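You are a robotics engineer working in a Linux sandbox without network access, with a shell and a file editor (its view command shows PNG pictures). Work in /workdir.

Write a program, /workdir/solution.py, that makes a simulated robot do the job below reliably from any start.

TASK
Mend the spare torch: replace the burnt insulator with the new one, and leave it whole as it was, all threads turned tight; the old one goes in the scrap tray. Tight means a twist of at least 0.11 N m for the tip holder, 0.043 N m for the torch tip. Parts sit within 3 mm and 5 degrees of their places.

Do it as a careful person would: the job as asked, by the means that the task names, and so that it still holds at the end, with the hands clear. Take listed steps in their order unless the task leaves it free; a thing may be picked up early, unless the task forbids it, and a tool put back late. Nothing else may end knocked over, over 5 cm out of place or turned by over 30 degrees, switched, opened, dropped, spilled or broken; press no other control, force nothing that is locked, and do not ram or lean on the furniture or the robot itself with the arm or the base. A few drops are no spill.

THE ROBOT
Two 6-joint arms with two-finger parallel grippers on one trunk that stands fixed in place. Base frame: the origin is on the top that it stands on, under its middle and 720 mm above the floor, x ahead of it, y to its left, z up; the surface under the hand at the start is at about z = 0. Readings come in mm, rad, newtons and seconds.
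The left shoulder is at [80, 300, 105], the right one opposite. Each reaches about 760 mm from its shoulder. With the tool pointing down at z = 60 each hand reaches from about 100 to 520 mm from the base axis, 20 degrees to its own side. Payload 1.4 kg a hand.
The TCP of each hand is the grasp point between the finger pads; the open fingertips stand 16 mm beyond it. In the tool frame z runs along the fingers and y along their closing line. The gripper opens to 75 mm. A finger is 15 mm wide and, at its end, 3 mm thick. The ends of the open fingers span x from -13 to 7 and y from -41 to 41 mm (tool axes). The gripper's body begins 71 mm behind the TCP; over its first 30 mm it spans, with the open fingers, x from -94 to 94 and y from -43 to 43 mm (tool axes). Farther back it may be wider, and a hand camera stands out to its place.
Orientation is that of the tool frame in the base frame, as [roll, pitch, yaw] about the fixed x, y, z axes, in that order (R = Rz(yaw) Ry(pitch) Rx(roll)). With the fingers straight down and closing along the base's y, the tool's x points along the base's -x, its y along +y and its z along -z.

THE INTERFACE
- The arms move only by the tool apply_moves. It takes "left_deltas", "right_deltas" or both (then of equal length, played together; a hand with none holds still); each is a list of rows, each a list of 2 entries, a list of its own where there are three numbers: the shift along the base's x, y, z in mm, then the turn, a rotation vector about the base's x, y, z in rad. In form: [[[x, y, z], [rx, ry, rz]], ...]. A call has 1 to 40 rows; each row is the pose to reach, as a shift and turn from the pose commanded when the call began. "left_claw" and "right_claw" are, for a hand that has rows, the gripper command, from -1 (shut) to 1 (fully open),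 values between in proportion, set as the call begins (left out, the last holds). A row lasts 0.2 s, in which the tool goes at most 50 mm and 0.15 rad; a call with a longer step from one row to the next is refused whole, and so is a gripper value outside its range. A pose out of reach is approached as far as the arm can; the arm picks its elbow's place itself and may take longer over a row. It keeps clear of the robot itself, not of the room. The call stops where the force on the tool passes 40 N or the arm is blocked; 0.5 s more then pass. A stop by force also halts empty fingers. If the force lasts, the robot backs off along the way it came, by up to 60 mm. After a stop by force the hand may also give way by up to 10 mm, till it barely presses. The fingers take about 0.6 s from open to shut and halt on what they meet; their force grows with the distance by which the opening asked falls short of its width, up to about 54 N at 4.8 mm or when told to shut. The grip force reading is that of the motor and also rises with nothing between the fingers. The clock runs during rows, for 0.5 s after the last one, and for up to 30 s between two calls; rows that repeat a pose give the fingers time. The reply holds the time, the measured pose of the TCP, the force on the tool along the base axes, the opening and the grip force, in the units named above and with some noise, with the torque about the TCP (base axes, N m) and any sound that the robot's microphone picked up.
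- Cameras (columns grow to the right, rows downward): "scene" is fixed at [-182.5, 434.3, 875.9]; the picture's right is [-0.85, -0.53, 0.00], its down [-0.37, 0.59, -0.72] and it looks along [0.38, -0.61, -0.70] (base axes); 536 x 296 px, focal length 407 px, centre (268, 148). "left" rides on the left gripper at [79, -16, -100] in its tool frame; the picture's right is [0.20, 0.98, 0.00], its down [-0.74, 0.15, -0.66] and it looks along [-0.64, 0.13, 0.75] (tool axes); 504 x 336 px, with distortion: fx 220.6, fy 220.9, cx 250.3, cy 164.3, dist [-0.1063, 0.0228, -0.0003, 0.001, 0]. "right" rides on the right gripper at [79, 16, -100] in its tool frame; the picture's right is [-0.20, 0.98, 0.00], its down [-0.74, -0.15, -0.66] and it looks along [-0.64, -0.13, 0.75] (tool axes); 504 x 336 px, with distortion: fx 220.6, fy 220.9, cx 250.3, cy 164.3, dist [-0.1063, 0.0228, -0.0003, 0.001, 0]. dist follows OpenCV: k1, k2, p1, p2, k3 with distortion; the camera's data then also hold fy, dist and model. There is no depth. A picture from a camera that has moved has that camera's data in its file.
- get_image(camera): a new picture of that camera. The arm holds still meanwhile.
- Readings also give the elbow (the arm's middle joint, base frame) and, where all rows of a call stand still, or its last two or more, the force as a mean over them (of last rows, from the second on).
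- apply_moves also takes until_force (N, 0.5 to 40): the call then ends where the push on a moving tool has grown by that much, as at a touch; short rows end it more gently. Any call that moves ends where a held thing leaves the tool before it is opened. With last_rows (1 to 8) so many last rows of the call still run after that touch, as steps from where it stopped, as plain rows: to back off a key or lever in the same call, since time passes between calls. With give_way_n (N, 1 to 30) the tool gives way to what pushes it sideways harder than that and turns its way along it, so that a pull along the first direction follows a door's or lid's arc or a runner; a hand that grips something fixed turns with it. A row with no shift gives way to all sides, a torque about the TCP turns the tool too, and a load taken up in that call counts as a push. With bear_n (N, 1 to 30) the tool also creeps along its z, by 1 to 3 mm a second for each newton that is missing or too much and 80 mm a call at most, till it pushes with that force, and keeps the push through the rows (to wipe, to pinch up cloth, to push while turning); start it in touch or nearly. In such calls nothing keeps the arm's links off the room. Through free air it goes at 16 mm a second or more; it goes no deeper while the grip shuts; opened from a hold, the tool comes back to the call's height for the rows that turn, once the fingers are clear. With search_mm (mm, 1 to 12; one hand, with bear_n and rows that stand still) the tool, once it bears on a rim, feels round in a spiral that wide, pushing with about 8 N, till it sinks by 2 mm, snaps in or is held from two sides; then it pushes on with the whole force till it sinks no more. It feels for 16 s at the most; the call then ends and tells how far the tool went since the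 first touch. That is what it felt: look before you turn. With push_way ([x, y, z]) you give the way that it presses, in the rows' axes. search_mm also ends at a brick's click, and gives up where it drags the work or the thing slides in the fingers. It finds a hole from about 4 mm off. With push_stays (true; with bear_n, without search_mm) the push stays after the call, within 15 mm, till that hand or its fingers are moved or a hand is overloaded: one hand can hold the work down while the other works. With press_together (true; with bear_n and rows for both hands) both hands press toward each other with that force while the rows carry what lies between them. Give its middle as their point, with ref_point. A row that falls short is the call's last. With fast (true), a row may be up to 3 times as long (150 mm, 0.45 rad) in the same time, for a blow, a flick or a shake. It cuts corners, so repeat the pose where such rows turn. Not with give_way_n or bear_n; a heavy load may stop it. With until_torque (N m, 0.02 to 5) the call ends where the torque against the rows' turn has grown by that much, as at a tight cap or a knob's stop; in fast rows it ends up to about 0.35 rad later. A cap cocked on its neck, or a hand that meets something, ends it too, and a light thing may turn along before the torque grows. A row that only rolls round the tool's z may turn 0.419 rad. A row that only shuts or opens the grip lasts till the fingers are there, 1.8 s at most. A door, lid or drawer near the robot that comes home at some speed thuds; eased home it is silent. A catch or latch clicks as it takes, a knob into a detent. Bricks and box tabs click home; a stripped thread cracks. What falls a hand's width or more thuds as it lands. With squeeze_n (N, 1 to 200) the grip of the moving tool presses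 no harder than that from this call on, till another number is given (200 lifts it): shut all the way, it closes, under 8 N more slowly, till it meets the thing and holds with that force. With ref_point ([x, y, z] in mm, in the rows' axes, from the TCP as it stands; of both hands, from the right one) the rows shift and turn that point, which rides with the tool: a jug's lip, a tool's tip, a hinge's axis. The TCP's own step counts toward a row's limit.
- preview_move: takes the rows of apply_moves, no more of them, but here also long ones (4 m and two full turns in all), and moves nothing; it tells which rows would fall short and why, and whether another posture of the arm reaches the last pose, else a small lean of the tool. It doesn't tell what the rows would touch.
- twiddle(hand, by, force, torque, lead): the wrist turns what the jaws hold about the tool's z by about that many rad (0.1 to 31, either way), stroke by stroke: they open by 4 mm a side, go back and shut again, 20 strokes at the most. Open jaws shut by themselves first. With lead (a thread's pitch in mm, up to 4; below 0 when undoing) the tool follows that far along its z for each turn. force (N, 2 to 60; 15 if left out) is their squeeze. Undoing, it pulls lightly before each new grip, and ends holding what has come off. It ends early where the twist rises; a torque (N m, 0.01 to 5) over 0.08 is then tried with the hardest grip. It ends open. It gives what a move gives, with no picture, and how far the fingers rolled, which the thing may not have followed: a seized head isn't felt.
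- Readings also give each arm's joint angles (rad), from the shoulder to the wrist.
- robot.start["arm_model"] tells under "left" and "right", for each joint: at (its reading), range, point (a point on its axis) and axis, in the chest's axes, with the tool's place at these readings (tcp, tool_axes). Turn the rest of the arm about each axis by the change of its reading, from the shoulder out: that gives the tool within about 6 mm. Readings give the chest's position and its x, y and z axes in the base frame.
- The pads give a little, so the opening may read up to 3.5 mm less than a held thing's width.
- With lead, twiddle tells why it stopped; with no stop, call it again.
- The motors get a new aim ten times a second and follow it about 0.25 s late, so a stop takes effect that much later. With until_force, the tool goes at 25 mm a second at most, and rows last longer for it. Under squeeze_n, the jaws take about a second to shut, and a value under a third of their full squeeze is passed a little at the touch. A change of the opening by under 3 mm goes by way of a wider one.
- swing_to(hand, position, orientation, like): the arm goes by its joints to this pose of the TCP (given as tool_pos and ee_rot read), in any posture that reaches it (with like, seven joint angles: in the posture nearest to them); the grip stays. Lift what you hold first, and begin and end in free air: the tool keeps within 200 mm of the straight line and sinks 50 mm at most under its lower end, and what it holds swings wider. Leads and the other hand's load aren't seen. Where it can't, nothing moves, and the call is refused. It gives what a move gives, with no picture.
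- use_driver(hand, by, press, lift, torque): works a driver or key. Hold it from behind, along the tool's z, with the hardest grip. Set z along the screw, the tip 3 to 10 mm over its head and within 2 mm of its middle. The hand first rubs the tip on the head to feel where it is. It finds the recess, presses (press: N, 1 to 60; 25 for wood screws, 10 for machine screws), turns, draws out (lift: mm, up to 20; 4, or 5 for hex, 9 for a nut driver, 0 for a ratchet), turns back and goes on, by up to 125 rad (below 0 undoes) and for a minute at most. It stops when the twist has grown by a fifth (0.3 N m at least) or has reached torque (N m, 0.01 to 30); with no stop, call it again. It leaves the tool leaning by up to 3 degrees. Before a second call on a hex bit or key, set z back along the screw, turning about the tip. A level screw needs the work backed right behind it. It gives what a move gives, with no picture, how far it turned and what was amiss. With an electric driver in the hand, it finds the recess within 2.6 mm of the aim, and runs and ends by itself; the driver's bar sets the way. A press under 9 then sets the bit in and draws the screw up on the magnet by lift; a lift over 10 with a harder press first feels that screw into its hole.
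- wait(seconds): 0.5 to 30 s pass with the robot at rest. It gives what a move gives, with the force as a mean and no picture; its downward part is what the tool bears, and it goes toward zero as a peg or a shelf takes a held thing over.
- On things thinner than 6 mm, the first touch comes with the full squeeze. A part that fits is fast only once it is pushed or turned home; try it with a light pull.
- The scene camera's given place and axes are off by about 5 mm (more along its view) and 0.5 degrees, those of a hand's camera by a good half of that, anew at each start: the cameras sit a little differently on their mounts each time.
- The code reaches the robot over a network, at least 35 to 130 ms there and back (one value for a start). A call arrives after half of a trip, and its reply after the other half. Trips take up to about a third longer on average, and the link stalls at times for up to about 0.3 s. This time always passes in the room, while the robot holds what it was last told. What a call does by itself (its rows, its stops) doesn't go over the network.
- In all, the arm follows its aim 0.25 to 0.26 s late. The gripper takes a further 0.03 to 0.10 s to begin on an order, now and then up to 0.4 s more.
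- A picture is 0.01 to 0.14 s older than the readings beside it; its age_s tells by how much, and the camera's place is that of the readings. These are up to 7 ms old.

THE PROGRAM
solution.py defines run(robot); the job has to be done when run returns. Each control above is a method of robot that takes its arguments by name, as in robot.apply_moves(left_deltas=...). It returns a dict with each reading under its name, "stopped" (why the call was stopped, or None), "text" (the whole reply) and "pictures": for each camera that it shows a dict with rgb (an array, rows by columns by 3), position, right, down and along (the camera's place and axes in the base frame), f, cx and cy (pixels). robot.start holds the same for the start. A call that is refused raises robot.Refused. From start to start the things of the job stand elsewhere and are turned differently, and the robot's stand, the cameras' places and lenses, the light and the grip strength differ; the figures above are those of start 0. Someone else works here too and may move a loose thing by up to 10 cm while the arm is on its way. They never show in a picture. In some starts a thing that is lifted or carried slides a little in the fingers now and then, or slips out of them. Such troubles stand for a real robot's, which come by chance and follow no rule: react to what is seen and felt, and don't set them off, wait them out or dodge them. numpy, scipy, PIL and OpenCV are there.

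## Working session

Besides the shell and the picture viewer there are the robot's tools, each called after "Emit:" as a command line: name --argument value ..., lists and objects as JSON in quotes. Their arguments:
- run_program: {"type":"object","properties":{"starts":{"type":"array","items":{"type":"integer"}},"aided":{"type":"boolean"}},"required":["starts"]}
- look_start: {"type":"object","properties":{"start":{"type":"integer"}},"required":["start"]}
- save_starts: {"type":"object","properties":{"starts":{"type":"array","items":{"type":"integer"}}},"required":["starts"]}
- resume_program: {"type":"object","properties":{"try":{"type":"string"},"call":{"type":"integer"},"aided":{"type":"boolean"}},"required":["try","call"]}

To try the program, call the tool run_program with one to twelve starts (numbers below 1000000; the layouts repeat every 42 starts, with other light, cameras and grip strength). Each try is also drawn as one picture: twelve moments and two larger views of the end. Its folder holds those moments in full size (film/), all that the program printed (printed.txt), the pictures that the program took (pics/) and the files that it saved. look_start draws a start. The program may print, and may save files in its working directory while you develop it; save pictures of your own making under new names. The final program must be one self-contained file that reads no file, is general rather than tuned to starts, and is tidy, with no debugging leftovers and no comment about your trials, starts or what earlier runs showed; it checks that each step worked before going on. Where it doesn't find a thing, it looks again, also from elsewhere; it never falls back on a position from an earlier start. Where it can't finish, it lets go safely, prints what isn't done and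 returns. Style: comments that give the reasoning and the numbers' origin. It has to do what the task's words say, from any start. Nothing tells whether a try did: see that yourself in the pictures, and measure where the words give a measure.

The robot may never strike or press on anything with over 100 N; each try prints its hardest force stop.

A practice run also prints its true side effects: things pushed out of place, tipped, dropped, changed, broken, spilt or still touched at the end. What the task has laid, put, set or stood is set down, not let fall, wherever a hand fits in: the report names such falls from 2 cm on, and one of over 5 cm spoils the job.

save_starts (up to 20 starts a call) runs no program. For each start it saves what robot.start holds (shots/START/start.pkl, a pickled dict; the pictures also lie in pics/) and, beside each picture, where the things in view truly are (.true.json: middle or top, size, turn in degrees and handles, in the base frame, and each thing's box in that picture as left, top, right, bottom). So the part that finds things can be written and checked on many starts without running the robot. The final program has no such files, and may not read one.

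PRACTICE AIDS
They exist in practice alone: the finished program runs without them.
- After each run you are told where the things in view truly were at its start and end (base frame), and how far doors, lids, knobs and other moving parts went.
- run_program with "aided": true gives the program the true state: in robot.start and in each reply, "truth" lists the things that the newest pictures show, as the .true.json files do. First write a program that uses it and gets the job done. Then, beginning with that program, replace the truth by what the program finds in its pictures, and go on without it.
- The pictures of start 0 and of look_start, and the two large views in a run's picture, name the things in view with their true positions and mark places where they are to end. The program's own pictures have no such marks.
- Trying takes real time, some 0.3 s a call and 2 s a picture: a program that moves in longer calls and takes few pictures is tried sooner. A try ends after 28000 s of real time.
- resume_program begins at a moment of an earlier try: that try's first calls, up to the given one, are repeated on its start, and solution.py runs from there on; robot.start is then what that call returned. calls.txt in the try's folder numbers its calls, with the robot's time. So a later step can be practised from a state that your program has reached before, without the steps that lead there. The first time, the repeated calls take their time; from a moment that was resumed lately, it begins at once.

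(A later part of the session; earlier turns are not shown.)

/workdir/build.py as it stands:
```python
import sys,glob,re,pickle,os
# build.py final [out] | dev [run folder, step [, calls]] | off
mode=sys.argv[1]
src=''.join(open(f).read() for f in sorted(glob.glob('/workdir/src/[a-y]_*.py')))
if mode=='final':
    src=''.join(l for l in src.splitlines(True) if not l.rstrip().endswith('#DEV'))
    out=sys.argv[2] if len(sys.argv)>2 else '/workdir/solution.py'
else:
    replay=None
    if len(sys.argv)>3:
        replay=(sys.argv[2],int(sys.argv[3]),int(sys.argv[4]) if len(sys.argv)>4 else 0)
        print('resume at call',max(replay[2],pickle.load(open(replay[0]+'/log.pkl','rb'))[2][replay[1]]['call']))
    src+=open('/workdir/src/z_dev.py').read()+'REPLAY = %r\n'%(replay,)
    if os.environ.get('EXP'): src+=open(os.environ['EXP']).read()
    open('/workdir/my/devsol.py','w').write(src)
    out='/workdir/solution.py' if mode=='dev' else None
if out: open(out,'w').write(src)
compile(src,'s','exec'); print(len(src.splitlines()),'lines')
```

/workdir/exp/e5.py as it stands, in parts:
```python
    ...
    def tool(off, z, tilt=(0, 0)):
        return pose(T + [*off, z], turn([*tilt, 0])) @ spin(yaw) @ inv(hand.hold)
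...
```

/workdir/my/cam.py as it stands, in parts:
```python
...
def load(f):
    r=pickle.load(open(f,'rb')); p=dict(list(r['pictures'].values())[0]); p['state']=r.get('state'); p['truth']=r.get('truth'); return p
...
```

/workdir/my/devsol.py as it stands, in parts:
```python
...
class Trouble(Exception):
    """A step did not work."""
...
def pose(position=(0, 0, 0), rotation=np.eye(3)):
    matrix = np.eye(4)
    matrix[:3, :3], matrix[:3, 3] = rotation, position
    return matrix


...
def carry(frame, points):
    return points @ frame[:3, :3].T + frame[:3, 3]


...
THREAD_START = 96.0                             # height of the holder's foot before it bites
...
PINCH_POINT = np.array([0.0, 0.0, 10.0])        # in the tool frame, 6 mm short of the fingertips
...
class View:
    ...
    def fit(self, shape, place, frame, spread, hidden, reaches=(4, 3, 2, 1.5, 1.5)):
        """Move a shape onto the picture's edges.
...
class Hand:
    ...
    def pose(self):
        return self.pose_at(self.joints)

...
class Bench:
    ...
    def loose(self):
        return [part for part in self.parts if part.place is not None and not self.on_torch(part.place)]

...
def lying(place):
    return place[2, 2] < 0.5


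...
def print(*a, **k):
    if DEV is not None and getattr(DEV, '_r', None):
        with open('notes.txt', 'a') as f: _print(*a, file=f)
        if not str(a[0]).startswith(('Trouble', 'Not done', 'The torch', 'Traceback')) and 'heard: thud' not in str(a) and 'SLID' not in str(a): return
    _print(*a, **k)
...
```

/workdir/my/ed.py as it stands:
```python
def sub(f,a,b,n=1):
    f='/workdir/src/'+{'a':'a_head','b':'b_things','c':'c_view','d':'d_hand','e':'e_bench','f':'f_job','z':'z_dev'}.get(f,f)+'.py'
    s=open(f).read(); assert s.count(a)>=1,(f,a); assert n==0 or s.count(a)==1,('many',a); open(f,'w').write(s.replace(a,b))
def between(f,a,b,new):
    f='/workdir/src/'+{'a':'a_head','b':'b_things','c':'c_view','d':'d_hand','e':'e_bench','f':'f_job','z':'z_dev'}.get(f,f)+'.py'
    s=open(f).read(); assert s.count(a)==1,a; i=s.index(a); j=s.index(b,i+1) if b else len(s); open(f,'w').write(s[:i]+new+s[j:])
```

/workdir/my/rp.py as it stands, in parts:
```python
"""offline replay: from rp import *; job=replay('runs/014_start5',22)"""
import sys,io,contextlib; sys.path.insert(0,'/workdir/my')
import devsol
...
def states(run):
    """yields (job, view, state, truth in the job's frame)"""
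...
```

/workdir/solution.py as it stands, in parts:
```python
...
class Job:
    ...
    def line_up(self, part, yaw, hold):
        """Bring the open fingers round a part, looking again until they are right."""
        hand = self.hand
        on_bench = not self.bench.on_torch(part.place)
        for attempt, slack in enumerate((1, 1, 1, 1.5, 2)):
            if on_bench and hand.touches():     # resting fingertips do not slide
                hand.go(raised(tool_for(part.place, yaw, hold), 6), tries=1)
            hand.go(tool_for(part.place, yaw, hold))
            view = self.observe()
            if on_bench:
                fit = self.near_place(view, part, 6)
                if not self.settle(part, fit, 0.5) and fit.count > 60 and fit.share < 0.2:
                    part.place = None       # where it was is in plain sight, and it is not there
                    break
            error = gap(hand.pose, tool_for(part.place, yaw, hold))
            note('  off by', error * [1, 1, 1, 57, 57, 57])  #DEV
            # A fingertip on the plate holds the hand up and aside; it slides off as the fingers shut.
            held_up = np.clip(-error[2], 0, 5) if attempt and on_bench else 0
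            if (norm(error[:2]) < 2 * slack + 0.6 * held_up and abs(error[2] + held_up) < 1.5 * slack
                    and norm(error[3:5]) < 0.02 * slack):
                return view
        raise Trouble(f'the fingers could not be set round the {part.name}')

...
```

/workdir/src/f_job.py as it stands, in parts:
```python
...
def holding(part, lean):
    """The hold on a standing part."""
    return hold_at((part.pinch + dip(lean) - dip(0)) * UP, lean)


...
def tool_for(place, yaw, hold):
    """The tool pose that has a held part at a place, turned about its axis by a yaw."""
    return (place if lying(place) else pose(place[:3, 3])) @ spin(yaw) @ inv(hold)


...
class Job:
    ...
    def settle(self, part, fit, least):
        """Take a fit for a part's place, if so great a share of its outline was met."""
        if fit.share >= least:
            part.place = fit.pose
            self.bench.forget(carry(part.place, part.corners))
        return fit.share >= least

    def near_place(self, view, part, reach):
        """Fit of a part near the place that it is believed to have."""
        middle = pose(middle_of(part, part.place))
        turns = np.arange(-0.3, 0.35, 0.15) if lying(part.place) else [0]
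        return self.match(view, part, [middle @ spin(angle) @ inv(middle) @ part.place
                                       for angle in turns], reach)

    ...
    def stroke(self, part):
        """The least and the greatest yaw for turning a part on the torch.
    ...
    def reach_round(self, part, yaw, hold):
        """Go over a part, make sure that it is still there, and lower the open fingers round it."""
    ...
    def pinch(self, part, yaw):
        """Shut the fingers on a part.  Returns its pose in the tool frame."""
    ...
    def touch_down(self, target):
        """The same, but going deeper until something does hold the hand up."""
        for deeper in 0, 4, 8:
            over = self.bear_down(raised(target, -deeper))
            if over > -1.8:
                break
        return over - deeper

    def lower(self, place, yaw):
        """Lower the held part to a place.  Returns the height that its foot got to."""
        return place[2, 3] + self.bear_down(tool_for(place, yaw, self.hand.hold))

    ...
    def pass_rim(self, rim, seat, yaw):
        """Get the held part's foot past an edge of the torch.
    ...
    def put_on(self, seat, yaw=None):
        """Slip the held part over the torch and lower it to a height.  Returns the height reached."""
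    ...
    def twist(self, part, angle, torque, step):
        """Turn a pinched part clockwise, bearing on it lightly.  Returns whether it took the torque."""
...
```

```bash
cd /workdir && sed -n 760,1100p src/f_job.py
```

```text
        One that lies, or stands where no hold serves both ends, is first moved to a better spot.
        If it cannot be got at, its neighbours are.
        """
        def distance(other):
            return norm(other.place[:2, 3] - part.place[:2, 3])

        neighbours = sorted((other for other in self.bench.loose()
                             if other not in (part, self.burnt) and distance(other) < 140),
                            key=distance)
        for _ in range(6):
            plan = not lying(part.place) and self.plan(part, hands, upright_holds(part, leans), goals)
            if plan:
                return self.take(part, plan)
            if not self.shift(part, [self.nearest_hand(goal) for goal in goals]):
                if not neighbours:
                    break
                self.shift(neighbours.pop(0), [self.nearest_hand(self.bench.torch)])
        raise Trouble(f'neither hand has a way to move the {part.name}')

    def bring(self, place, yaw=None):
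        """Carry the held part to just over a place.  Returns the hand's yaw and a picture there."""
        hand, part = self.hand, self.hand.part
        if yaw is None:
            yaws = self.yaws(hand, part, hand.hold, place, self.room(hand, part, place))
            if not yaws:
                raise Trouble(f'the {hand.side} hand has no way to put the {part.name} down')
            yaw = max(yaws)[1]
        self.travel(tool_for(raised(place, self.rise(part, place) + 8), yaw, hand.hold))
        view = self.observe()
        self.check_hold(view)
        return yaw, view

    def bear_down(self, target):
        """Aim 5 mm below a pose: a touch there is certain, and the arm presses 4 N.

        Returns how far over the pose the hand was held up.
        """
        hand = self.hand
        hand.follow(hand.line(hand.pose, raised(target, -5), 2.5), free=False)
        note('  lowered', gap(target, hand.pose)[:3], hand.reply[hand.side + '_contact_force'], hand.reply[hand.side + '_moment'])  #DEV
        if hand.part and not hand.grips(hand.part):
            raise Trouble(f'the {hand.part.name} slipped out of the fingers')
        return gap(target, hand.pose)[2] + SAG

    def touch_down(self, target):
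        """The same, but going deeper until something does hold the hand up."""
        for deeper in 0, 4, 8:
            over = self.bear_down(raised(target, -deeper))
            if over > -1.8:
                break
        return over - deeper

    def lower(self, place, yaw):
        """Lower the held part to a place.  Returns the height that its foot got to."""
        return place[2, 3] + self.bear_down(tool_for(place, yaw, self.hand.hold))

    def let_go(self, part):
        """Open the fingers and raise them over the part."""
        hand = self.hand
        hand.relax()
        hand.part = None
        hand.open_to(part.width + SPARE_OPENING)
        hand.go(self.hover(part, hand.pose), tries=1)

    def set_down(self, place, yaw=None):
        """Put the held part at a place; with a yaw, it has been brought there already."""
        hand, part = self.hand, self.hand.part
        note('SET DOWN', part.name)  #DEV
        if yaw is None:
            yaw, _ = self.bring(place)
        # Far from the torch the height may be 9 mm off; the lowest loose thing is 12 mm high.
        if self.touch_down(tool_for(place, yaw, hand.hold)) > 11:
            self.check_hold(self.observe())         # it may have slid down on the way
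            if self.foot()[2] + SAG > place[2, 3] + 11:
                self.bench.block(place[:3, 3])
                raise Trouble(f'something is in the way of setting the {part.name} down')
        part.place = pose(self.foot() + SAG * UP, place[:3, :3])    # here touch knows best
        upended = hand.first_hold is None
        self.let_go(part)
        if upended or not self.settle(part, self.near_place(self.observe(), part, 6), 0.5):
            if not self.inspect(part, middle_of(part, part.place)):
                part.place = None
                raise Trouble(f'the {part.name} is not where it was set down')

    def centre(self, place, yaw):
        """Hold the part at a place, looking again until it is within 1.5 mm of it."""
        hand = self.hand
        for _ in range(4):
            hand.go(tool_for(place, yaw, hand.hold), within=1.2, tries=2)
            self.check_hold(self.observe())
            note('  off by', gap(hand.pose, tool_for(place, yaw, hand.hold)) * [1, 1, 1, 57, 57, 57])  #DEV
            if norm(self.foot()[:2] - place[:2, 3]) < 1.5:
                break

    def rock(self, place, yaw, tilt):
        """Roll the held part twice round its foot, like a settling coin, bearing on it lightly.

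        The parts fit to 0.3 mm, finer than the arm can aim.  Tilted, a part dips over the edge that
        it rests on, and that edge draws it to the middle.
        """
        hand, rows = self.hand, np.arange(1, 25)
        tilts = tilt * np.minimum(np.minimum(rows, 24 - rows) / 3, 1)
        upright = spin(yaw) @ inv(hand.hold)
        hand.follow([hand.joints_near(pose(place[:3, 3], turn(tilt * turn(angle * UP)[:, 0])) @ upright)
                     for tilt, angle in zip(tilts, rows * np.pi / 6)], free=False)

    def pass_rim(self, rim, seat, yaw):
        """Get the held part's foot past an edge of the torch.

        A picture tells least about the part's distance, so that way it is also tried off the axis.
        """
        hand, inside, past = self.hand, max(rim - 5, seat), (rim + max(rim - 8, seat)) / 2
        for aside, rocked in product((0, 0, 2.5, -2.5, 0), (False, True)):
            axis = pose(turn(yaw * UP) @ [aside, 0, 0]) @ self.bench.seat(0)
            if rocked:
                self.rock(raised(axis, rim - 6), yaw, hand.part.rims[rim])
            else:
                self.centre(raised(axis, rim + 4), yaw)
            reached = self.lower(raised(axis, inside), yaw)
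            if reached < past:
                return
            if reached < rim + 5:       # the edge is where it is felt: the part may have slid unseen
                past = max(past, reached - 3)
        raise Trouble(f'the {hand.part.name} does not go onto the torch')

    def put_on(self, seat, yaw=None):
        """Slip the held part over the torch and lower it to a height.  Returns the height reached."""
        part, place = self.hand.part, self.bench.seat(seat)
        note('PUT ON', part.name)  #DEV
        yaw, _ = self.bring(place, yaw)
        top = seat + self.rise(part, place)
        if top > max(part.rims) + 5:
            self.centre(self.bench.seat(top), yaw)
        for rim in part.rims:
            self.pass_rim(rim, seat, yaw)
        return self.lower(place, yaw)

    def arc(self, angle, climb=0.0, step=0.11):
        """Joint angles that turn the hand about the torch's axis."""
        axis, here, count = self.bench.seat(0), self.hand.pose, int(abs(angle) / step) + 1
        return [self.hand.joints_near(raised(axis @ spin(angle * i / count) @ inv(axis) @ here,
                                             climb * i / count)) for i in range(1, count + 1)]

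    def wind_back(self, part, yaw):
        """Let go of a part on the torch, turn the hand to a yaw and line it up there."""
        hand = self.hand
        hand.relax()
        hand.open_to(part.width + SPARE_OPENING)
        bearing = hand.bearing(self.bench.torch[:3, 3])
        hand.follow(self.arc(yaw - bearing - wrapped(yaw_of(hand.pose) - bearing)))
        return self.line_up(part, yaw, holding(part, 0))

    def unscrew(self):
        """Turn the tip holder stroke by stroke, until a light pull takes it off its stud."""
        hand, part = self.hand, self.holder
        first, last = self.stroke(part)
        lead = PITCH * (last - first) / (2 * np.pi)
        view = self.reach_round(part, first, holding(part, 0))
        for _ in range(int(2 * (THREAD_START - part.seat) / lead)):
            part.place = self.bench.seat(self.height_on_torch(view, part))
            hold, before = self.pinch(part, first), hand.pose[2, 3]
            # Aiming 2 mm high pulls with 2 N as it turns; the 6 mm after that are the test.
            path = self.arc(last - first, lead + 2)
            end = hand.pose_at(path[-1])
            hand.follow(path + hand.line(end, raised(end, 6), 3), free=False)
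            note('  turned', hand.opening, hand.reply[hand.side + '_moment'], hand.reply[hand.side + '_contact_force'], 'rose', hand.pose[2, 3] - before)  #DEV
            if hand.pose[2, 3] - before > lead + 4.5:
                return self.lift(part, hold)
            view = self.wind_back(part, first)
        raise Trouble('the tip holder does not come off')

    def twist(self, part, angle, torque, step):
        """Turn a pinched part clockwise, bearing on it lightly.  Returns whether it took the torque."""
        hand = self.hand
        path = self.arc(-angle, -PITCH * angle / (2 * np.pi) - 3, step)
        before = hand.pose  #DEV
        stopped = hand.follow(path, free=False, until_torque=torque)
        note('  twisted', gap(before, hand.pose) * [1, 1, 1, 57, 57, 57], hand.opening, hand.reply[hand.side + '_moment'], hand.reply[hand.side + '_contact_force'], stopped)  #DEV
        return stopped is not None

    # The steps.  Each can be begun again after a mishap.

    def lay_aside(self, part):
        hand = self.nearest_hand(self.bench.torch)
        if self.bench.on_torch(part.place):
            self.get_ready(hand)
            if part is self.holder:
                self.unscrew()
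            else:
                self.fetch(part, [hand])
            self.park()

    def scrap(self):
        bench = self.bench
        if bench.tray is None:
            self.find_tray()
        self.fetch(self.burnt, self.hands, [raised(bench.tray, TRAY_FLOOR)])
        for _ in range(3):
            planned = bench.tray
            yaw, view = self.bring(raised(planned, TRAY_FLOOR))
            if not self.spot_tray(view):
                break
            if norm(gap(planned, bench.tray)[:2]) < 12:
                return self.set_down(raised(planned, TRAY_FLOOR), yaw)
        bench.tray = None
        raise Trouble('the scrap tray is not where it was')

    def leave_seated(self, part):
        """Let go of a part on the torch, and see that it is at the height of its seat."""
        part.place = self.bench.seat(part.seat)
        self.let_go(part)
        height = self.height_on_torch(self.observe(), part)
        if height > part.seat + 2.5:
            part.place = self.bench.seat(height)
            raise Trouble(f'the {part.name} stands {height - part.seat:.0f} mm off its seat')

    def fit_ring(self, part):
        self.fetch(part, self.hands, [self.bench.seat(part.seat)])
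        if self.put_on(part.seat) > part.seat + 4:
            raise Trouble(f'the {part.name} does not go down to its seat')
        self.leave_seated(part)

    def fit_holder(self):
        part, bench = self.holder, self.bench
        hand = self.nearest_hand(bench.torch)
        if bench.on_torch(part.place) and part.place[2, 3] < THREAD_START + 2:
            self.get_ready(hand)
            first, last = self.stroke(part)
            self.reach_round(part, last, holding(part, 0))
            self.pinch(part, last)
        else:
            self.fetch(part, [hand], [bench.seat(THREAD_START)], leans=[0])
            first, last = self.stroke(part)
            self.put_on(THREAD_START, last)
            part.place, hand.part = bench.seat(THREAD_START), None
            hand.relax()
        for _ in range(int(2 * (THREAD_START - part.seat) / PITCH * 2 * np.pi / (last - first))):
            stopped = self.twist(part, last - first, 0.25, 0.11)
            part.place = bench.seat(self.height_on_torch(self.wind_back(part, last), part))
            self.pinch(part, last)
            if stopped and part.place[2, 3] < part.seat + 1 and self.twist(part, 0.5, 0.25, 0.03):
                return self.leave_seated(part)
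        raise Trouble('the tip holder does not turn tight')

    def try_tip(self):
        part = self.tip
        part.place = self.bench.seat(part.seat)
        first, last = self.stroke(part)
        yaw = (first + last) / 2 + np.pi / 6
        self.reach_round(part, yaw, holding(part, 0))
        for _ in range(12):
            self.pinch(part, yaw)
            if self.twist(part, np.pi / 3, 0.1, 0.03):
                return self.let_go(part)
            self.wind_back(part, yaw)
        raise Trouble('the torch tip does not turn tight')

    def fit_nozzle(self):
        part, bench = self.nozzle, self.bench
        self.fetch(part, [self.nearest_hand(bench.torch)], [bench.seat(part.seat)])
        hand = self.hand
        self.put_on(part.seat)
        for force in 14, 5, 5:
            hand.press(force)
            note('  pressed', self.foot() - bench.torch[:3, 3], hand.reply[hand.side + '_contact_force'], hand.reply[hand.side + '_moment'])  #DEV
            if 'snap' in hand.reply['text']:
                return self.leave_seated(part)
        raise Trouble('the nozzle does not snap on')

    def steps(self):
        return [('finding the things', self.survey),
                ('taking the nozzle off', lambda: self.lay_aside(self.nozzle)),
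                ('taking the tip holder off', lambda: self.lay_aside(self.holder)),
                ('taking the gas diffuser off', lambda: self.lay_aside(self.diffuser)),
                ('scrapping the burnt insulator', self.scrap),
                ('fitting the new insulator', lambda: self.fit_ring(self.new)),
                ('fitting the gas diffuser', lambda: self.fit_ring(self.diffuser)),
                ('screwing the tip holder tight', self.fit_holder),
                ('making sure that the tip is tight', self.try_tip),
                ('fitting the nozzle', self.fit_nozzle),
                ('clearing the hands', self.draw_in)]

    def empty_hand(self):
        """After a mishap: put down what the hand still holds, or open it, and get it clear."""
        hand, part, bench = self.hand, self.hand.part, self.bench
        hand.relax()
        if part and hand.grips(part):
            return self.park()
        hand.part = None
        hand.open_to(hand.ajar)
        if part and norm(self.foot()[:2] - bench.torch[:2, 3]) < 12:
            return self.seek_on_torch(part, 0.0)       # the fingers will tell if it is not there
        hand.go(raised(hand.pose, max(110 - hand.pose[2, 3], 0)), tries=1)

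    def recover(self):
        """Get back to where a step can begin: the hand empty, and the place of each part known."""
        self.mishaps.append(self.hand.pose)
        self.empty_hand()
        if self.bench.torch is not None:
            lost = [part for part in self.bench.parts if part.place is None]
            for part in lost:
                self.find(part)
            if not lost:        # a fresh look may show more room
                for view, part in product(next(self.look_round()), self.bench.loose()):
                    self.settle(part, self.near_place(view, part, 15), 0.7)

    def give_up(self):
        for action in self.empty_hand, self.empty_hand, self.stow:
            try:
                action()
            except Trouble as trouble:
                print(f'Trouble in letting go: {trouble}.')


def run(robot):
    job = Job(robot)
    steps = job.steps()
    first = resume(job)  #DEV
    for index, (name, step) in enumerate(steps):
        if index < first: continue  #DEV
        checkpoint(job, index, name)  #DEV
        for attempt in range(ATTEMPTS):
            try:
                if attempt:
                    job.recover()
                step()
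                break
            except Trouble as trouble:
                print(f'Trouble in {name}: {trouble}.')
        else:
            job.give_up()
            print('Not done:', ', '.join(name for name, _ in steps[index:]))
            return
    print('The torch is mended.')
```

```bash
cd /workdir && cp -r src src_bak4 && cat > my/e1.py <<'EOF'
import sys; sys.path.insert(0,'/workdir/my')
from ed import *
sub('f','''            first, last = self.stroke(part)
            self.reach_round(part, last, holding(part, 0))
            self.pinch(part, last)
''','''            first, last = self.stroke(part)
            yaw = last
            self.reach_round(part, yaw, holding(part, 0))
            self.pinch(part, yaw)
''')
sub('f','''            self.put_on(THREAD_START, last)
''','''            yaw = last - 0.4            # to rock the part, the wrist must be free to roll both ways
            self.put_on(THREAD_START, yaw)
''')
sub('f','''            stopped = self.twist(part, last - first, 0.25, 0.11)
''','''            stopped, yaw = self.twist(part, yaw - first, 0.25, 0.11), last
''')
sub('f','''            self.pass_rim(rim, seat, yaw)
        return self.lower(place, yaw)
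''','''            self.pass_rim(rim, seat, yaw)
        over = self.touch_down(tool_for(place, yaw, self.hand.hold))
        if over < -9:
            raise Trouble(f'the {part.name} does not come to rest on the torch')
        return seat + over
''')
sub('f','''                    self.settle(part, self.near_place(view, part, 15), 0.7)
''','''                    fit = self.near_place(view, part, 15)
                    if fit.count > 45:
                        self.settle(part, fit, 0.7)
''')
EOF
python my/e1.py; cat my/rp.py | head -80; cat my/helddata.py; ls runs | tail -40
```

```text
"""offline replay: from rp import *; job=replay('runs/014_start5',22)"""
import sys,io,contextlib; sys.path.insert(0,'/workdir/my')
import devsol
from devsol import *
VIEWS={}
def replay(folder,step=0,n=10**6,quiet=True):
    jobs=[]; init=Job.__init__; look=Hand.look
    def i2(s,r): init(s,r); jobs.append(s)
    def l2(s):
        v=look(s); VIEWS[len(devsol.DEV.log)]=v
        for k in sorted(VIEWS)[:-40]: del VIEWS[k]
        return v
    Job.__init__=i2; Hand.look=l2; VIEWS.clear()
    with contextlib.redirect_stdout(io.StringIO()) if quiet else contextlib.nullcontext(): devsol.run(None,(folder,step,n))
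    Job.__init__=init; Hand.look=look
    return jobs[0]
def relief(job,pts=None):
    im=cv2.applyColorMap(np.clip(np.sqrt(job.bench.relief(job.hand))*13,0,255).astype(np.uint8),cv2.COLORMAP_TURBO)
    if pts is not None:
        c=np.rint((pts[:,:2]-Bench.CORNER)/Bench.CELL).astype(int); im[np.clip(c[:,0],0,239),np.clip(c[:,1],0,379)]=255
    return im[::-1,::-1].repeat(2,0).repeat(2,1)
def shot(v,box=None,sc=4,label='',which=None,gain=1.0):
    im=np.clip(v.image*gain,0,255).astype(np.uint8)[...,::-1]
    D=v.drawn if which is None else [v.drawn[i] for i in which]
    if box is None: box=(190,60,400,260)
    x0,y0,x1,y1=box; im=cv2.resize(im[y0:y1,x0:x1],None,fx=sc,fy=sc,interpolation=cv2.INTER_CUBIC)
    for uv,met in D:
        for p,m in zip(uv,met):
            q=((p-[x0,y0]+.5)*sc).astype(int); cv2.circle(im,(int(q[0]),int(q[1])),1 if sc>3 else 0,(0,255,0) if m else (0,0,255),-1)
    im=im[::-1,::-1].copy(); cv2.putText(im,str(label),(4,16),0,.55,(0,255,255)); return im
def tile(ims,cols,out='/workdir/my/m.png'):
    h=max(i.shape[0] for i in ims); w=max(i.shape[1] for i in ims)
    ims=[cv2.copyMakeBorder(np.ascontiguousarray(i),0,h-i.shape[0],0,w-i.shape[1],0) for i in ims]
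    while len(ims)%cols: ims.append(ims[0]*0)
    cv2.imwrite(out,np.vstack([np.hstack(ims[i:i+cols]) for i in range(0,len(ims),cols)]))
def states(run):
    """yields (job, view, state, truth in the job's frame)"""
    start,log,_=pickle.load(open(f'/workdir/runs/{run}/log.pkl','rb'))
    class R: pass
    R.start=unpack(start); job=Job(R)
    class D: log=[]
    devsol.DEV=D
    t0=[t for t in start.get('truth',[]) if t['name']=='torch nozzle']
    for s in pickle.load(open(f'/workdir/runs/{run}/views.pkl','rb')):
        r=unpack(log[s['call']-1][2]); job.hand=h=job.hands[s['side']=='left']; b=job.bench
        v=View(r['pictures'][s['side']],s['tool'],s['mount'],s['opening']); v.anchored=s['anchored']
        b.torch,b.tray=s['torch'],s['tray']; h.part=None; h.hold=s['hold']; h.first_hold=s['first_hold']; h.opening=s['opening']
        for p in b.parts:
            p.place=s['places'][p.name]
            if p.name==s['held']: h.part=p
        T={t['name'].replace('torch nozzle','nozzle'):(np.array(t['centre'])-[*t0[0]['centre'][:2],0],t.get('tilt',0)) for t in r.get('truth',[]) if 'centre' in t} if t0 else {}
        yield job,v,s,T
if __name__=='__main__':
    replay(sys.argv[1],int(sys.argv[2]),int(sys.argv[3]) if len(sys.argv)>3 else 10**6,quiet=False)
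"""all views with a held part, with the true offset from the hold as gripped -> my/held.pkl"""
import sys,glob; sys.path.insert(0,'my')
from rp import *
D=[]
for f in sorted(glob.glob('runs/*/views.pkl')):
    run=f.split('/')[1]; grip=None; prev=None
    for job,v,s,T in states(run):
        if not s['held'] or s['first_hold'] is None: grip=None; continue
        if grip is None or prev!=s['held']: grip=s['first_hold']; n=0; ref=None
        prev=s['held']; n+=1
        p=[p for p in job.bench.parts if p.name==s['held']][0]
        if p.name not in T or not (-4<s['opening']-p.width<2): continue
        c,tilt=T[p.name]; c=c+s['torch'][:3,3]
        place=v.tool@grip; mid=carry(place,(11 if p is job.holder else p.height/2)*UP)
        off=(c-mid)@v.tool[:3,:3]
        D.append(dict(run=run,call=s['call'],name=p.name,grip=grip,off=off,tilt=tilt,btilt=np.degrees(np.arccos(np.clip(place[2,2],-1,1))),anch=s['anchored'],n=n,d=norm(mid[:2]-s['torch'][:2,3]),lean=lean_of(grip)))
pickle.dump(D,open('my/held.pkl','wb')); print(len(D))
last=None
for d in D:
    if d['anch'] and (abs(d['off'][2])>3.5 or abs(d['off'][0])>4 and d['d']<150 or abs(d['tilt']-d['btilt'])>4):
        k=(d['run'],d['name'],tuple(d['grip'][:3,3]))
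        if k!=last: print(d['run'],d['call'],d['name'],'n',d['n'],d['off'].round(1),'tilt',d['tilt'],round(d['btilt']),'dist',round(d['d']),'lean',round(d['lean'],1))
        last=k
029_start51
030_start51
031_start106
031_start124
031_start46
031_start57
031_start60
031_start91
032_start5
033_start106
033_start124
033_start46
033_start60
033_start91
033_start92
034_start166
034_start66
034_start69
034_start76
034_start77
034_start83
035_start102
035_start135
035_start59
035_start71
035_start73
035_start74
035_start79
035_start88
036_start74
037_start74
038_start74
039_start100
039_start105
039_start108
039_start113
039_start115
039_start116
039_start121
039_start93
```

```bash
cd /workdir && python build.py off && cat > my/lowfit.py <<'EOF'
import sys,glob; sys.path.insert(0,'my')
from rp import *
import devsol
devsol.note=lambda *a:None
D=[]
for f in sorted(glob.glob('runs/03[1-9]*/views.pkl')):
    run=f.split('/')[1]
    for job,v,s,T in states(run):
        if s['held'] or s['torch'] is None: continue
        for p in job.bench.loose():
            if lying(p.place) or p.name not in T: continue
            pin=carry(v.tool,PINCH_POINT)
            if norm(pin[:2]-p.place[:2,3])>12 or pin[2]>170: continue
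            c,tilt=T[p.name]
            if tilt: continue
            c=c+s['torch'][:3,3]
            if norm(c[:2]-p.place[:2,3])>25: continue
            low=pin[2]<p.place[2,3]+p.height+8
            fit=job.near_place(v,p,6 if low else 15)
            e=(fit.pose[:3,3]-c); e[2]=0; e=e@v.tool[:3,:3]
            e0=(p.place[:3,3]-c); e0[2]=0; e0=e0@v.tool[:3,:3]
            D.append((run,s['call'],p.name,low,v.anchored,fit.share,fit.count,e[0],e[1],e0[0],e0[1],p.place[2,3],pin[2]))
pickle.dump(D,open('my/lowfit.pkl','wb')); print(len(D))
EOF
time python my/lowfit.py; python - <<'EOF'
import pickle,numpy as np
D=pickle.load(open('/workdir/my/lowfit.pkl','rb'))
for n in sorted({d[2] for d in D}):
  for low in (False,True):
    for lo,hi in ((0,.45),(.45,.55),(.55,.65),(.65,.75),(.75,1.01)):
      X=np.array([d[7:9] for d in D if d[2]==n and d[3]==low and d[4] and lo<=d[5]<hi])
      if len(X): print(n,'low' if low else 'hover',lo,len(X),'x mean %.1f sd %.1f max %.1f | y sd %.1f'%(X[:,0].mean(),X[:,0].std(),abs(X[:,0]).max(),X[:,1].std()))
EOF
```

```text
1983 lines
430
burnt insulator hover 0.45 2 x mean 2.3 sd 1.0 max 3.3 | y sd 0.5
burnt insulator hover 0.65 2 x mean -1.3 sd 3.5 max 4.9 | y sd 0.4
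gas diffuser hover 0.75 18 x mean 2.5 sd 2.2 max 6.8 | y sd 1.7
gas diffuser low 0.45 1 x mean 5.2 sd 0.0 max 5.2 | y sd 0.0
gas diffuser low 0.65 4 x mean 4.2 sd 1.1 max 5.0 | y sd 3.4
gas diffuser low 0.75 3 x mean 0.4 sd 1.1 max 1.7 | y sd 1.2
new insulator hover 0.65 1 x mean -0.1 sd 0.0 max 0.1 | y sd 0.0
new insulator hover 0.75 17 x mean -0.0 sd 2.1 max 4.4 | y sd 2.0
new insulator low 0.65 1 x mean 4.6 sd 0.0 max 4.6 | y sd 0.0
new insulator low 0.75 19 x mean -0.4 sd 2.3 max 5.1 | y sd 1.9
nozzle hover 0.55 4 x mean 0.7 sd 2.9 max 4.2 | y sd 2.3
nozzle hover 0.65 10 x mean -1.1 sd 4.0 max 6.7 | y sd 1.7
nozzle hover 0.75 21 x mean -0.5 sd 3.3 max 6.8 | y sd 2.0
nozzle low 0 4 x mean -0.4 sd 5.3 max 9.0 | y sd 1.2
nozzle low 0.45 13 x mean 2.2 sd 3.7 max 8.6 | y sd 2.1
nozzle low 0.55 10 x mean -2.0 sd 4.1 max 7.5 | y sd 2.0
nozzle low 0.65 3 x mean 0.6 sd 0.9 max 1.5 | y sd 0.6
nozzle low 0.75 2 x mean 4.5 sd 0.0 max 4.6 | y sd 0.1
tip holder hover 0.45 7 x mean 3.4 sd 2.5 max 5.8 | y sd 1.3
tip holder hover 0.55 8 x mean 1.4 sd 1.9 max 5.4 | y sd 1.0
tip holder hover 0.65 14 x mean 1.4 sd 2.7 max 5.7 | y sd 1.2
tip holder hover 0.75 22 x mean 1.5 sd 1.9 max 5.6 | y sd 0.9
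tip holder low 0 3 x mean 1.5 sd 0.5 max 2.0 | y sd 0.1
tip holder low 0.45 10 x mean 3.2 sd 1.5 max 5.0 | y sd 1.1
tip holder low 0.55 8 x mean 2.3 sd 2.4 max 4.9 | y sd 2.0
tip holder low 0.65 7 x mean 0.2 sd 2.1 max 3.6 | y sd 1.4
real	1m4.726s
user	1m12.560s
sys	0m4.978s
```

```bash
cd /workdir && python - <<'EOF'
import pickle,numpy as np
D=pickle.load(open('/workdir/my/lowfit.pkl','rb'))
last=None
for d in D:
    if d[2]!='nozzle': continue
    if d[0]!=last: print('\n'+d[0],end=' ')
    last=d[0]
    print(f"[{'L' if d[3] else 'H'}{'' if d[4] else '?'} {d[5]:.2f}/{d[6]} x{d[7]:+.1f} z{d[11]:.1f}]",end='')
EOF
```

```text
031_start106 [H? 0.79/174 x+1.5 z1.7][H? 0.68/173 x+2.8 z1.7][L 0.63/203 x+2.0 z1.7][L 0.67/189 x+1.5 z1.7]
031_start124 [H? 0.80/168 x+11.3 z4.5]
031_start46 [H? 0.79/153 x+0.3 z2.2]
031_start57 [H? 0.83/162 x+0.2 z2.1][H? 0.84/163 x-0.8 z2.1][L? 0.53/190 x+0.7 z2.1]
031_start60 [H? 0.80/168 x+0.5 z2.4]
031_start91 [H? 0.78/150 x+5.6 z0.5]
033_start46 [H? 0.78/154 x+0.6 z2.9][H? 0.67/153 x-0.6 z2.9][L? 0.88/192 x-1.0 z2.9]
033_start91 [H? 0.80/149 x+6.8 z1.6][H? 0.74/152 x+5.4 z1.6][L? 0.89/192 x+5.5 z1.6][L? 0.92/182 x+5.0 z1.6]
033_start92 [H? 0.74/170 x-2.5 z1.7][H 0.73/169 x-3.8 z1.7][L? 0.52/208 x-1.1 z1.7][L? 0.50/204 x-0.9 z1.7][H 0.72/170 x-6.7 z-0.0][L 0.34/207 x-9.0 z-0.0][H? 0.85/181 x-4.1 z0.0][L? 0.59/186 x-4.6 z0.0][L? 0.54/203 x-5.2 z0.0]
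034_start166 [H 0.93/169 x+4.2 z-0.2][H 0.91/165 x+4.1 z-0.2][L 0.79/207 x+4.6 z-0.2][L 0.81/195 x+4.5 z-0.2]
034_start66 [H 0.73/162 x-3.3 z2.6][H 0.75/160 x-3.3 z2.6][L 0.48/181 x+0.0 z2.6][L 0.48/185 x+0.3 z2.6]
034_start69 [H 0.76/165 x+2.4 z2.0][H 0.64/165 x+2.1 z2.0][L? 0.49/199 x+2.6 z2.0]
034_start76 [H? 0.61/160 x-0.4 z5.9][H? 0.68/160 x-0.5 z5.9][L? 0.75/179 x-1.7 z5.9][L? 0.84/178 x-2.2 z5.9]
034_start77 [H? 0.83/174 x+1.8 z2.2][H? 0.73/171 x+2.4 z2.2][L? 0.61/179 x+1.6 z2.2]
034_start83 [H? 0.76/168 x+9.7 z3.2][H? 0.59/169 x+10.7 z3.2][L? 0.39/207 x+12.4 z3.2]
035_start102 [H 0.79/169 x+1.2 z2.4][H? 0.82/169 x+2.9 z2.4][L? 0.52/203 x+7.7 z2.4][L? 0.50/211 x+8.0 z2.4]
035_start135 [H 0.70/165 x+4.7 z1.9][H 0.70/164 x+5.1 z1.9][L 0.48/194 x+8.6 z1.9]
035_start59 [H 0.81/161 x+1.9 z2.1][H? 0.79/160 x+1.1 z2.1][L 0.69/178 x+0.8 z2.1][L 0.47/192 x+4.2 z2.1]
035_start71 [H? 0.83/163 x-3.1 z1.8][H 0.84/161 x-3.3 z1.8][L 0.64/202 x-3.4 z1.8]
035_start73 [H 0.81/159 x+0.2 z1.3][H 0.77/160 x+1.1 z1.3][L 0.64/203 x+0.2 z1.3][L 0.60/187 x-0.1 z1.3]
035_start88 [H 0.63/150 x+1.5 z2.7][H 0.69/150 x+1.6 z2.7][L 0.45/186 x+4.1 z2.7][L 0.34/178 x+3.9 z2.7]
039_start100 [H? 0.79/165 x+0.3 z2.0][H? 0.83/164 x+0.1 z2.0][L 0.51/195 x+5.0 z2.0][L 0.51/204 x+6.0 z2.0][H? 0.87/161 x+1.1 z0.4][H? 0.86/169 x-0.3 z0.4][H 0.90/166 x-0.1 z0.4][L 0.74/202 x-0.6 z0.4]
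039_start105 [H 0.67/166 x+1.5 z2.1][H 0.64/165 x+3.5 z2.1][L 0.62/215 x+3.5 z2.1][L 0.59/205 x+3.0 z2.1]
039_start108 [H 0.75/163 x-2.9 z1.8][H 0.79/163 x-3.1 z1.8][L 0.49/188 x-0.8 z1.8]
039_start113 [H 0.76/148 x-3.3 z1.7][H 0.81/158 x-2.8 z1.7][L 0.61/182 x-3.2 z1.7]
039_start115 [H 0.69/167 x-0.8 z1.8][H 0.77/166 x-1.1 z1.8][L 0.50/195 x+1.8 z1.8][L 0.50/196 x+1.1 z1.8]
039_start116 [H 0.69/166 x-5.9 z2.8][H 0.78/165 x-5.3 z2.8][L 0.40/209 x-0.6 z2.8][H 0.64/168 x-4.2 z2.7][H 0.69/167 x-3.9 z2.7][L 0.55/233 x-2.9 z2.7][L 0.47/213 x-3.6 z2.7][H 0.80/174 x-6.8 z-0.0][L 0.60/199 x-7.0 z-0.0][L 0.60/205 x-7.1 z-0.0][L 0.63/205 x-7.5 z-0.0][H? 0.71/160 x-2.6 z0.0][L? 0.84/192 x-4.1 z0.0]
039_start121 [H 0.86/160 x-1.7 z2.2][H 0.84/161 x-1.3 z2.2][L 0.47/203 x+1.0 z2.2]
039_start93 [H 0.85/165 x+4.6 z2.1][H 0.83/165 x+4.8 z2.1][L 0.47/207 x+8.0 z2.1]
```

```bash
cd /workdir && cat > my/e2.py <<'EOF'
import sys; sys.path.insert(0,'/workdir/my')
from ed import *
sub('f','''                fit = self.near_place(view, part, 6)
                if not self.settle(part, fit, 0.5) and''','''                # The fingers shade it now: with under 57 % of its outline met, the fit is 4 mm off.
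                fit = self.near_place(view, part, 6)
                if not self.settle(part, fit, 0.57) and''')
EOF
python my/e2.py && python build.py final && grep -n "note(\|DEV\|truth" solution.py
```

```text
1872 lines
```

Emit:
run_program --starts '[168,171,174]'

```text
start 168: the program ran to its end; ended at 619 s after 308 calls; force stops 0; side effects: none; picture: runs/040_start168/film.png
truly, at the start (base frame, mm): new insulator middle [201.0, -18.0, 6.0], turned 84.0 degrees; torch nozzle middle [215.0, -155.0, 94.0], turned -90.0 degrees; scrap tray top [299.0, -83.0, 4.0], turned -68.0 degrees; leaflet middle [532.0, -235.0, 133.0], turned -91.0 degrees; scrap tray middle [299.0, -83.0, 14.0], turned -68.0 degrees
truly, at the end (base frame, mm): torch tip middle [215.0, -155.0, 123.0], turned -34.0 degrees; torch nozzle middle [215.0, -155.0, 94.0], turned -97.0 degrees; burnt insulator middle [298.0, -84.0, 10.0], turned -83.0 degrees; scrap tray top [299.0, -83.0, 4.0], turned -68.0 degrees; scrap tray middle [299.0, -83.0, 14.0], turned -68.0 degrees; leaflet middle [532.0, -235.0, 133.0], turned -91.0 degrees
The torch is mended.

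start 171: the program ran to its end; ended at 657 s after 311 calls; force stops 0; side effects: none; picture: runs/040_start171/film.png
truly, at the start (base frame, mm): new insulator middle [120.0, -74.0, 6.0], turned 41.0 degrees; torch nozzle middle [215.0, -155.0, 94.0], turned -90.0 degrees; scrap tray middle [270.0, 85.0, 14.0], turned -90.0 degrees; leaflet middle [524.0, -80.0, 133.0], turned -104.0 degrees
truly, at the end (base frame, mm): torch tip middle [215.0, -155.0, 123.0], turned -86.0 degrees; torch nozzle middle [215.0, -155.0, 94.0], turned -120.0 degrees; burnt insulator middle [273.0, 92.0, 10.0], turned -103.0 degrees; scrap tray top [270.0, 85.0, 4.0], turned -90.0 degrees; scrap tray middle [270.0, 85.0, 14.0], turned -90.0 degrees; leaflet middle [524.0, -80.0, 133.0], turned -104.0 degrees
The torch is mended.

start 174: the program ran to its end; ended at 655 s after 321 calls; force stops 0; side effects: none; picture: runs/040_start174/film.png
truly, at the start (base frame, mm): new insulator middle [319.0, 75.0, 6.0], turned -176.0 degrees; torch nozzle middle [215.0, -55.0, 94.0], turned -90.0 degrees; scrap tray top [270.0, 185.0, 4.0], turned -90.0 degrees; scrap tray middle [270.0, 185.0, 14.0], turned -90.0 degrees; leaflet middle [541.0, 43.0, 133.0], turned -71.0 degrees
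truly, at the end (base frame, mm): torch tip middle [215.0, -55.0, 123.0], turned -36.0 degrees; torch nozzle middle [215.0, -56.0, 94.0], turned -87.0 degrees; scrap tray middle [270.0, 185.0, 14.0], turned -90.0 degrees
The torch is mended.
```

```bash
cd /workdir && ls runs/040_start174 runs/040_start174/film && cat runs/040_start174/printed.txt && cp solution.py my/final_v1.py
```

```text
runs/040_start174:
calls.txt
film
film.png
pics
printed.txt
solution.py

runs/040_start174/film:
00_0s.png
01_24s.png
02_49s.png
03_71s.png
04_101s.png
05_154s.png
06_218s.png
07_273s.png
08_346s.png
09_431s.png
10_536s.png
11_655s.png
The torch is mended.
```

View /workdir/runs/040_start174/film.png

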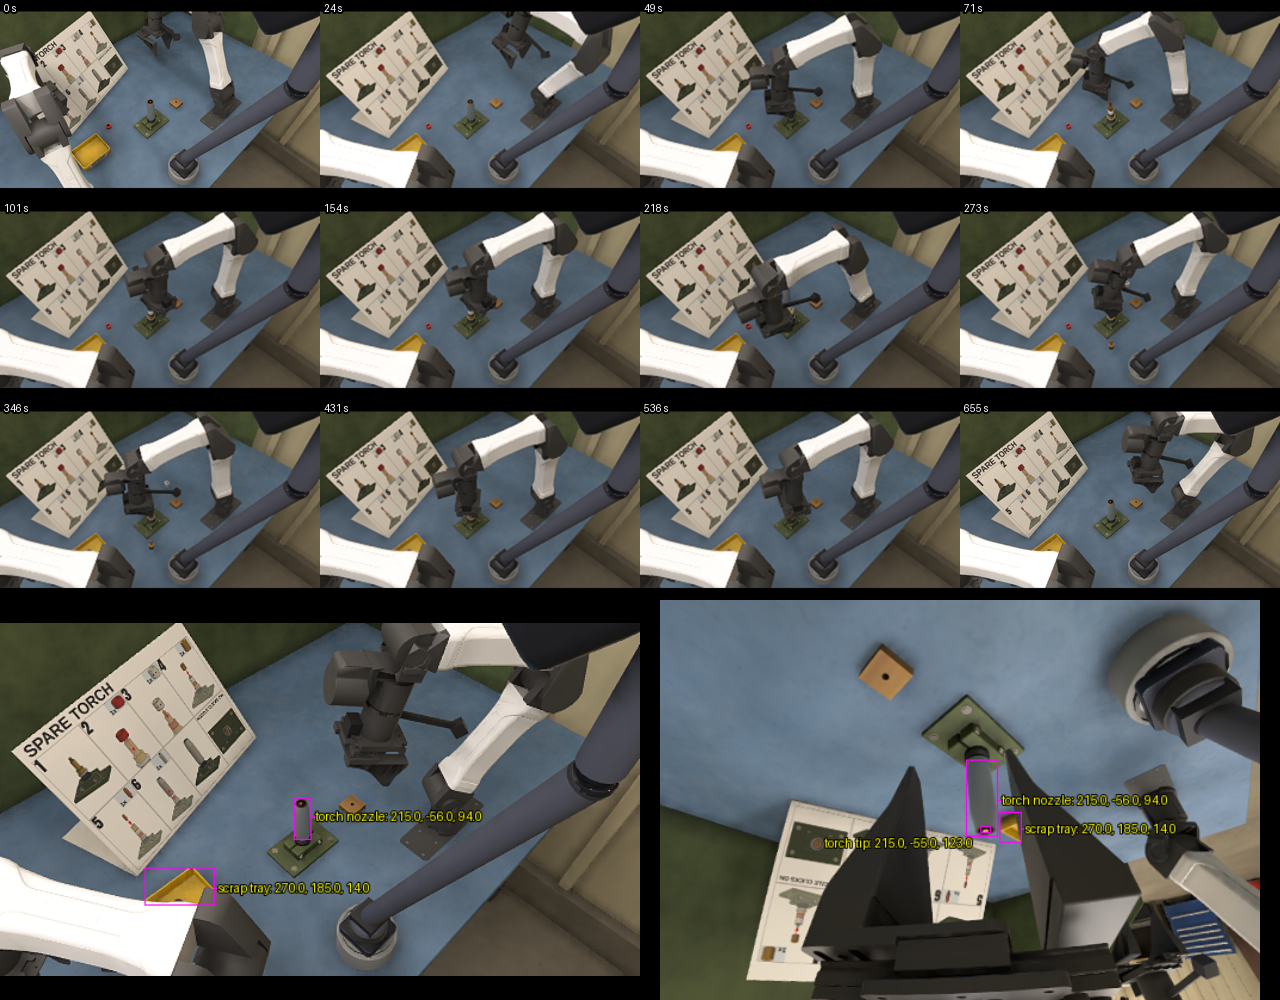

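```bash
cd /workdir && python build.py dev
```

```text
1984 lines
```

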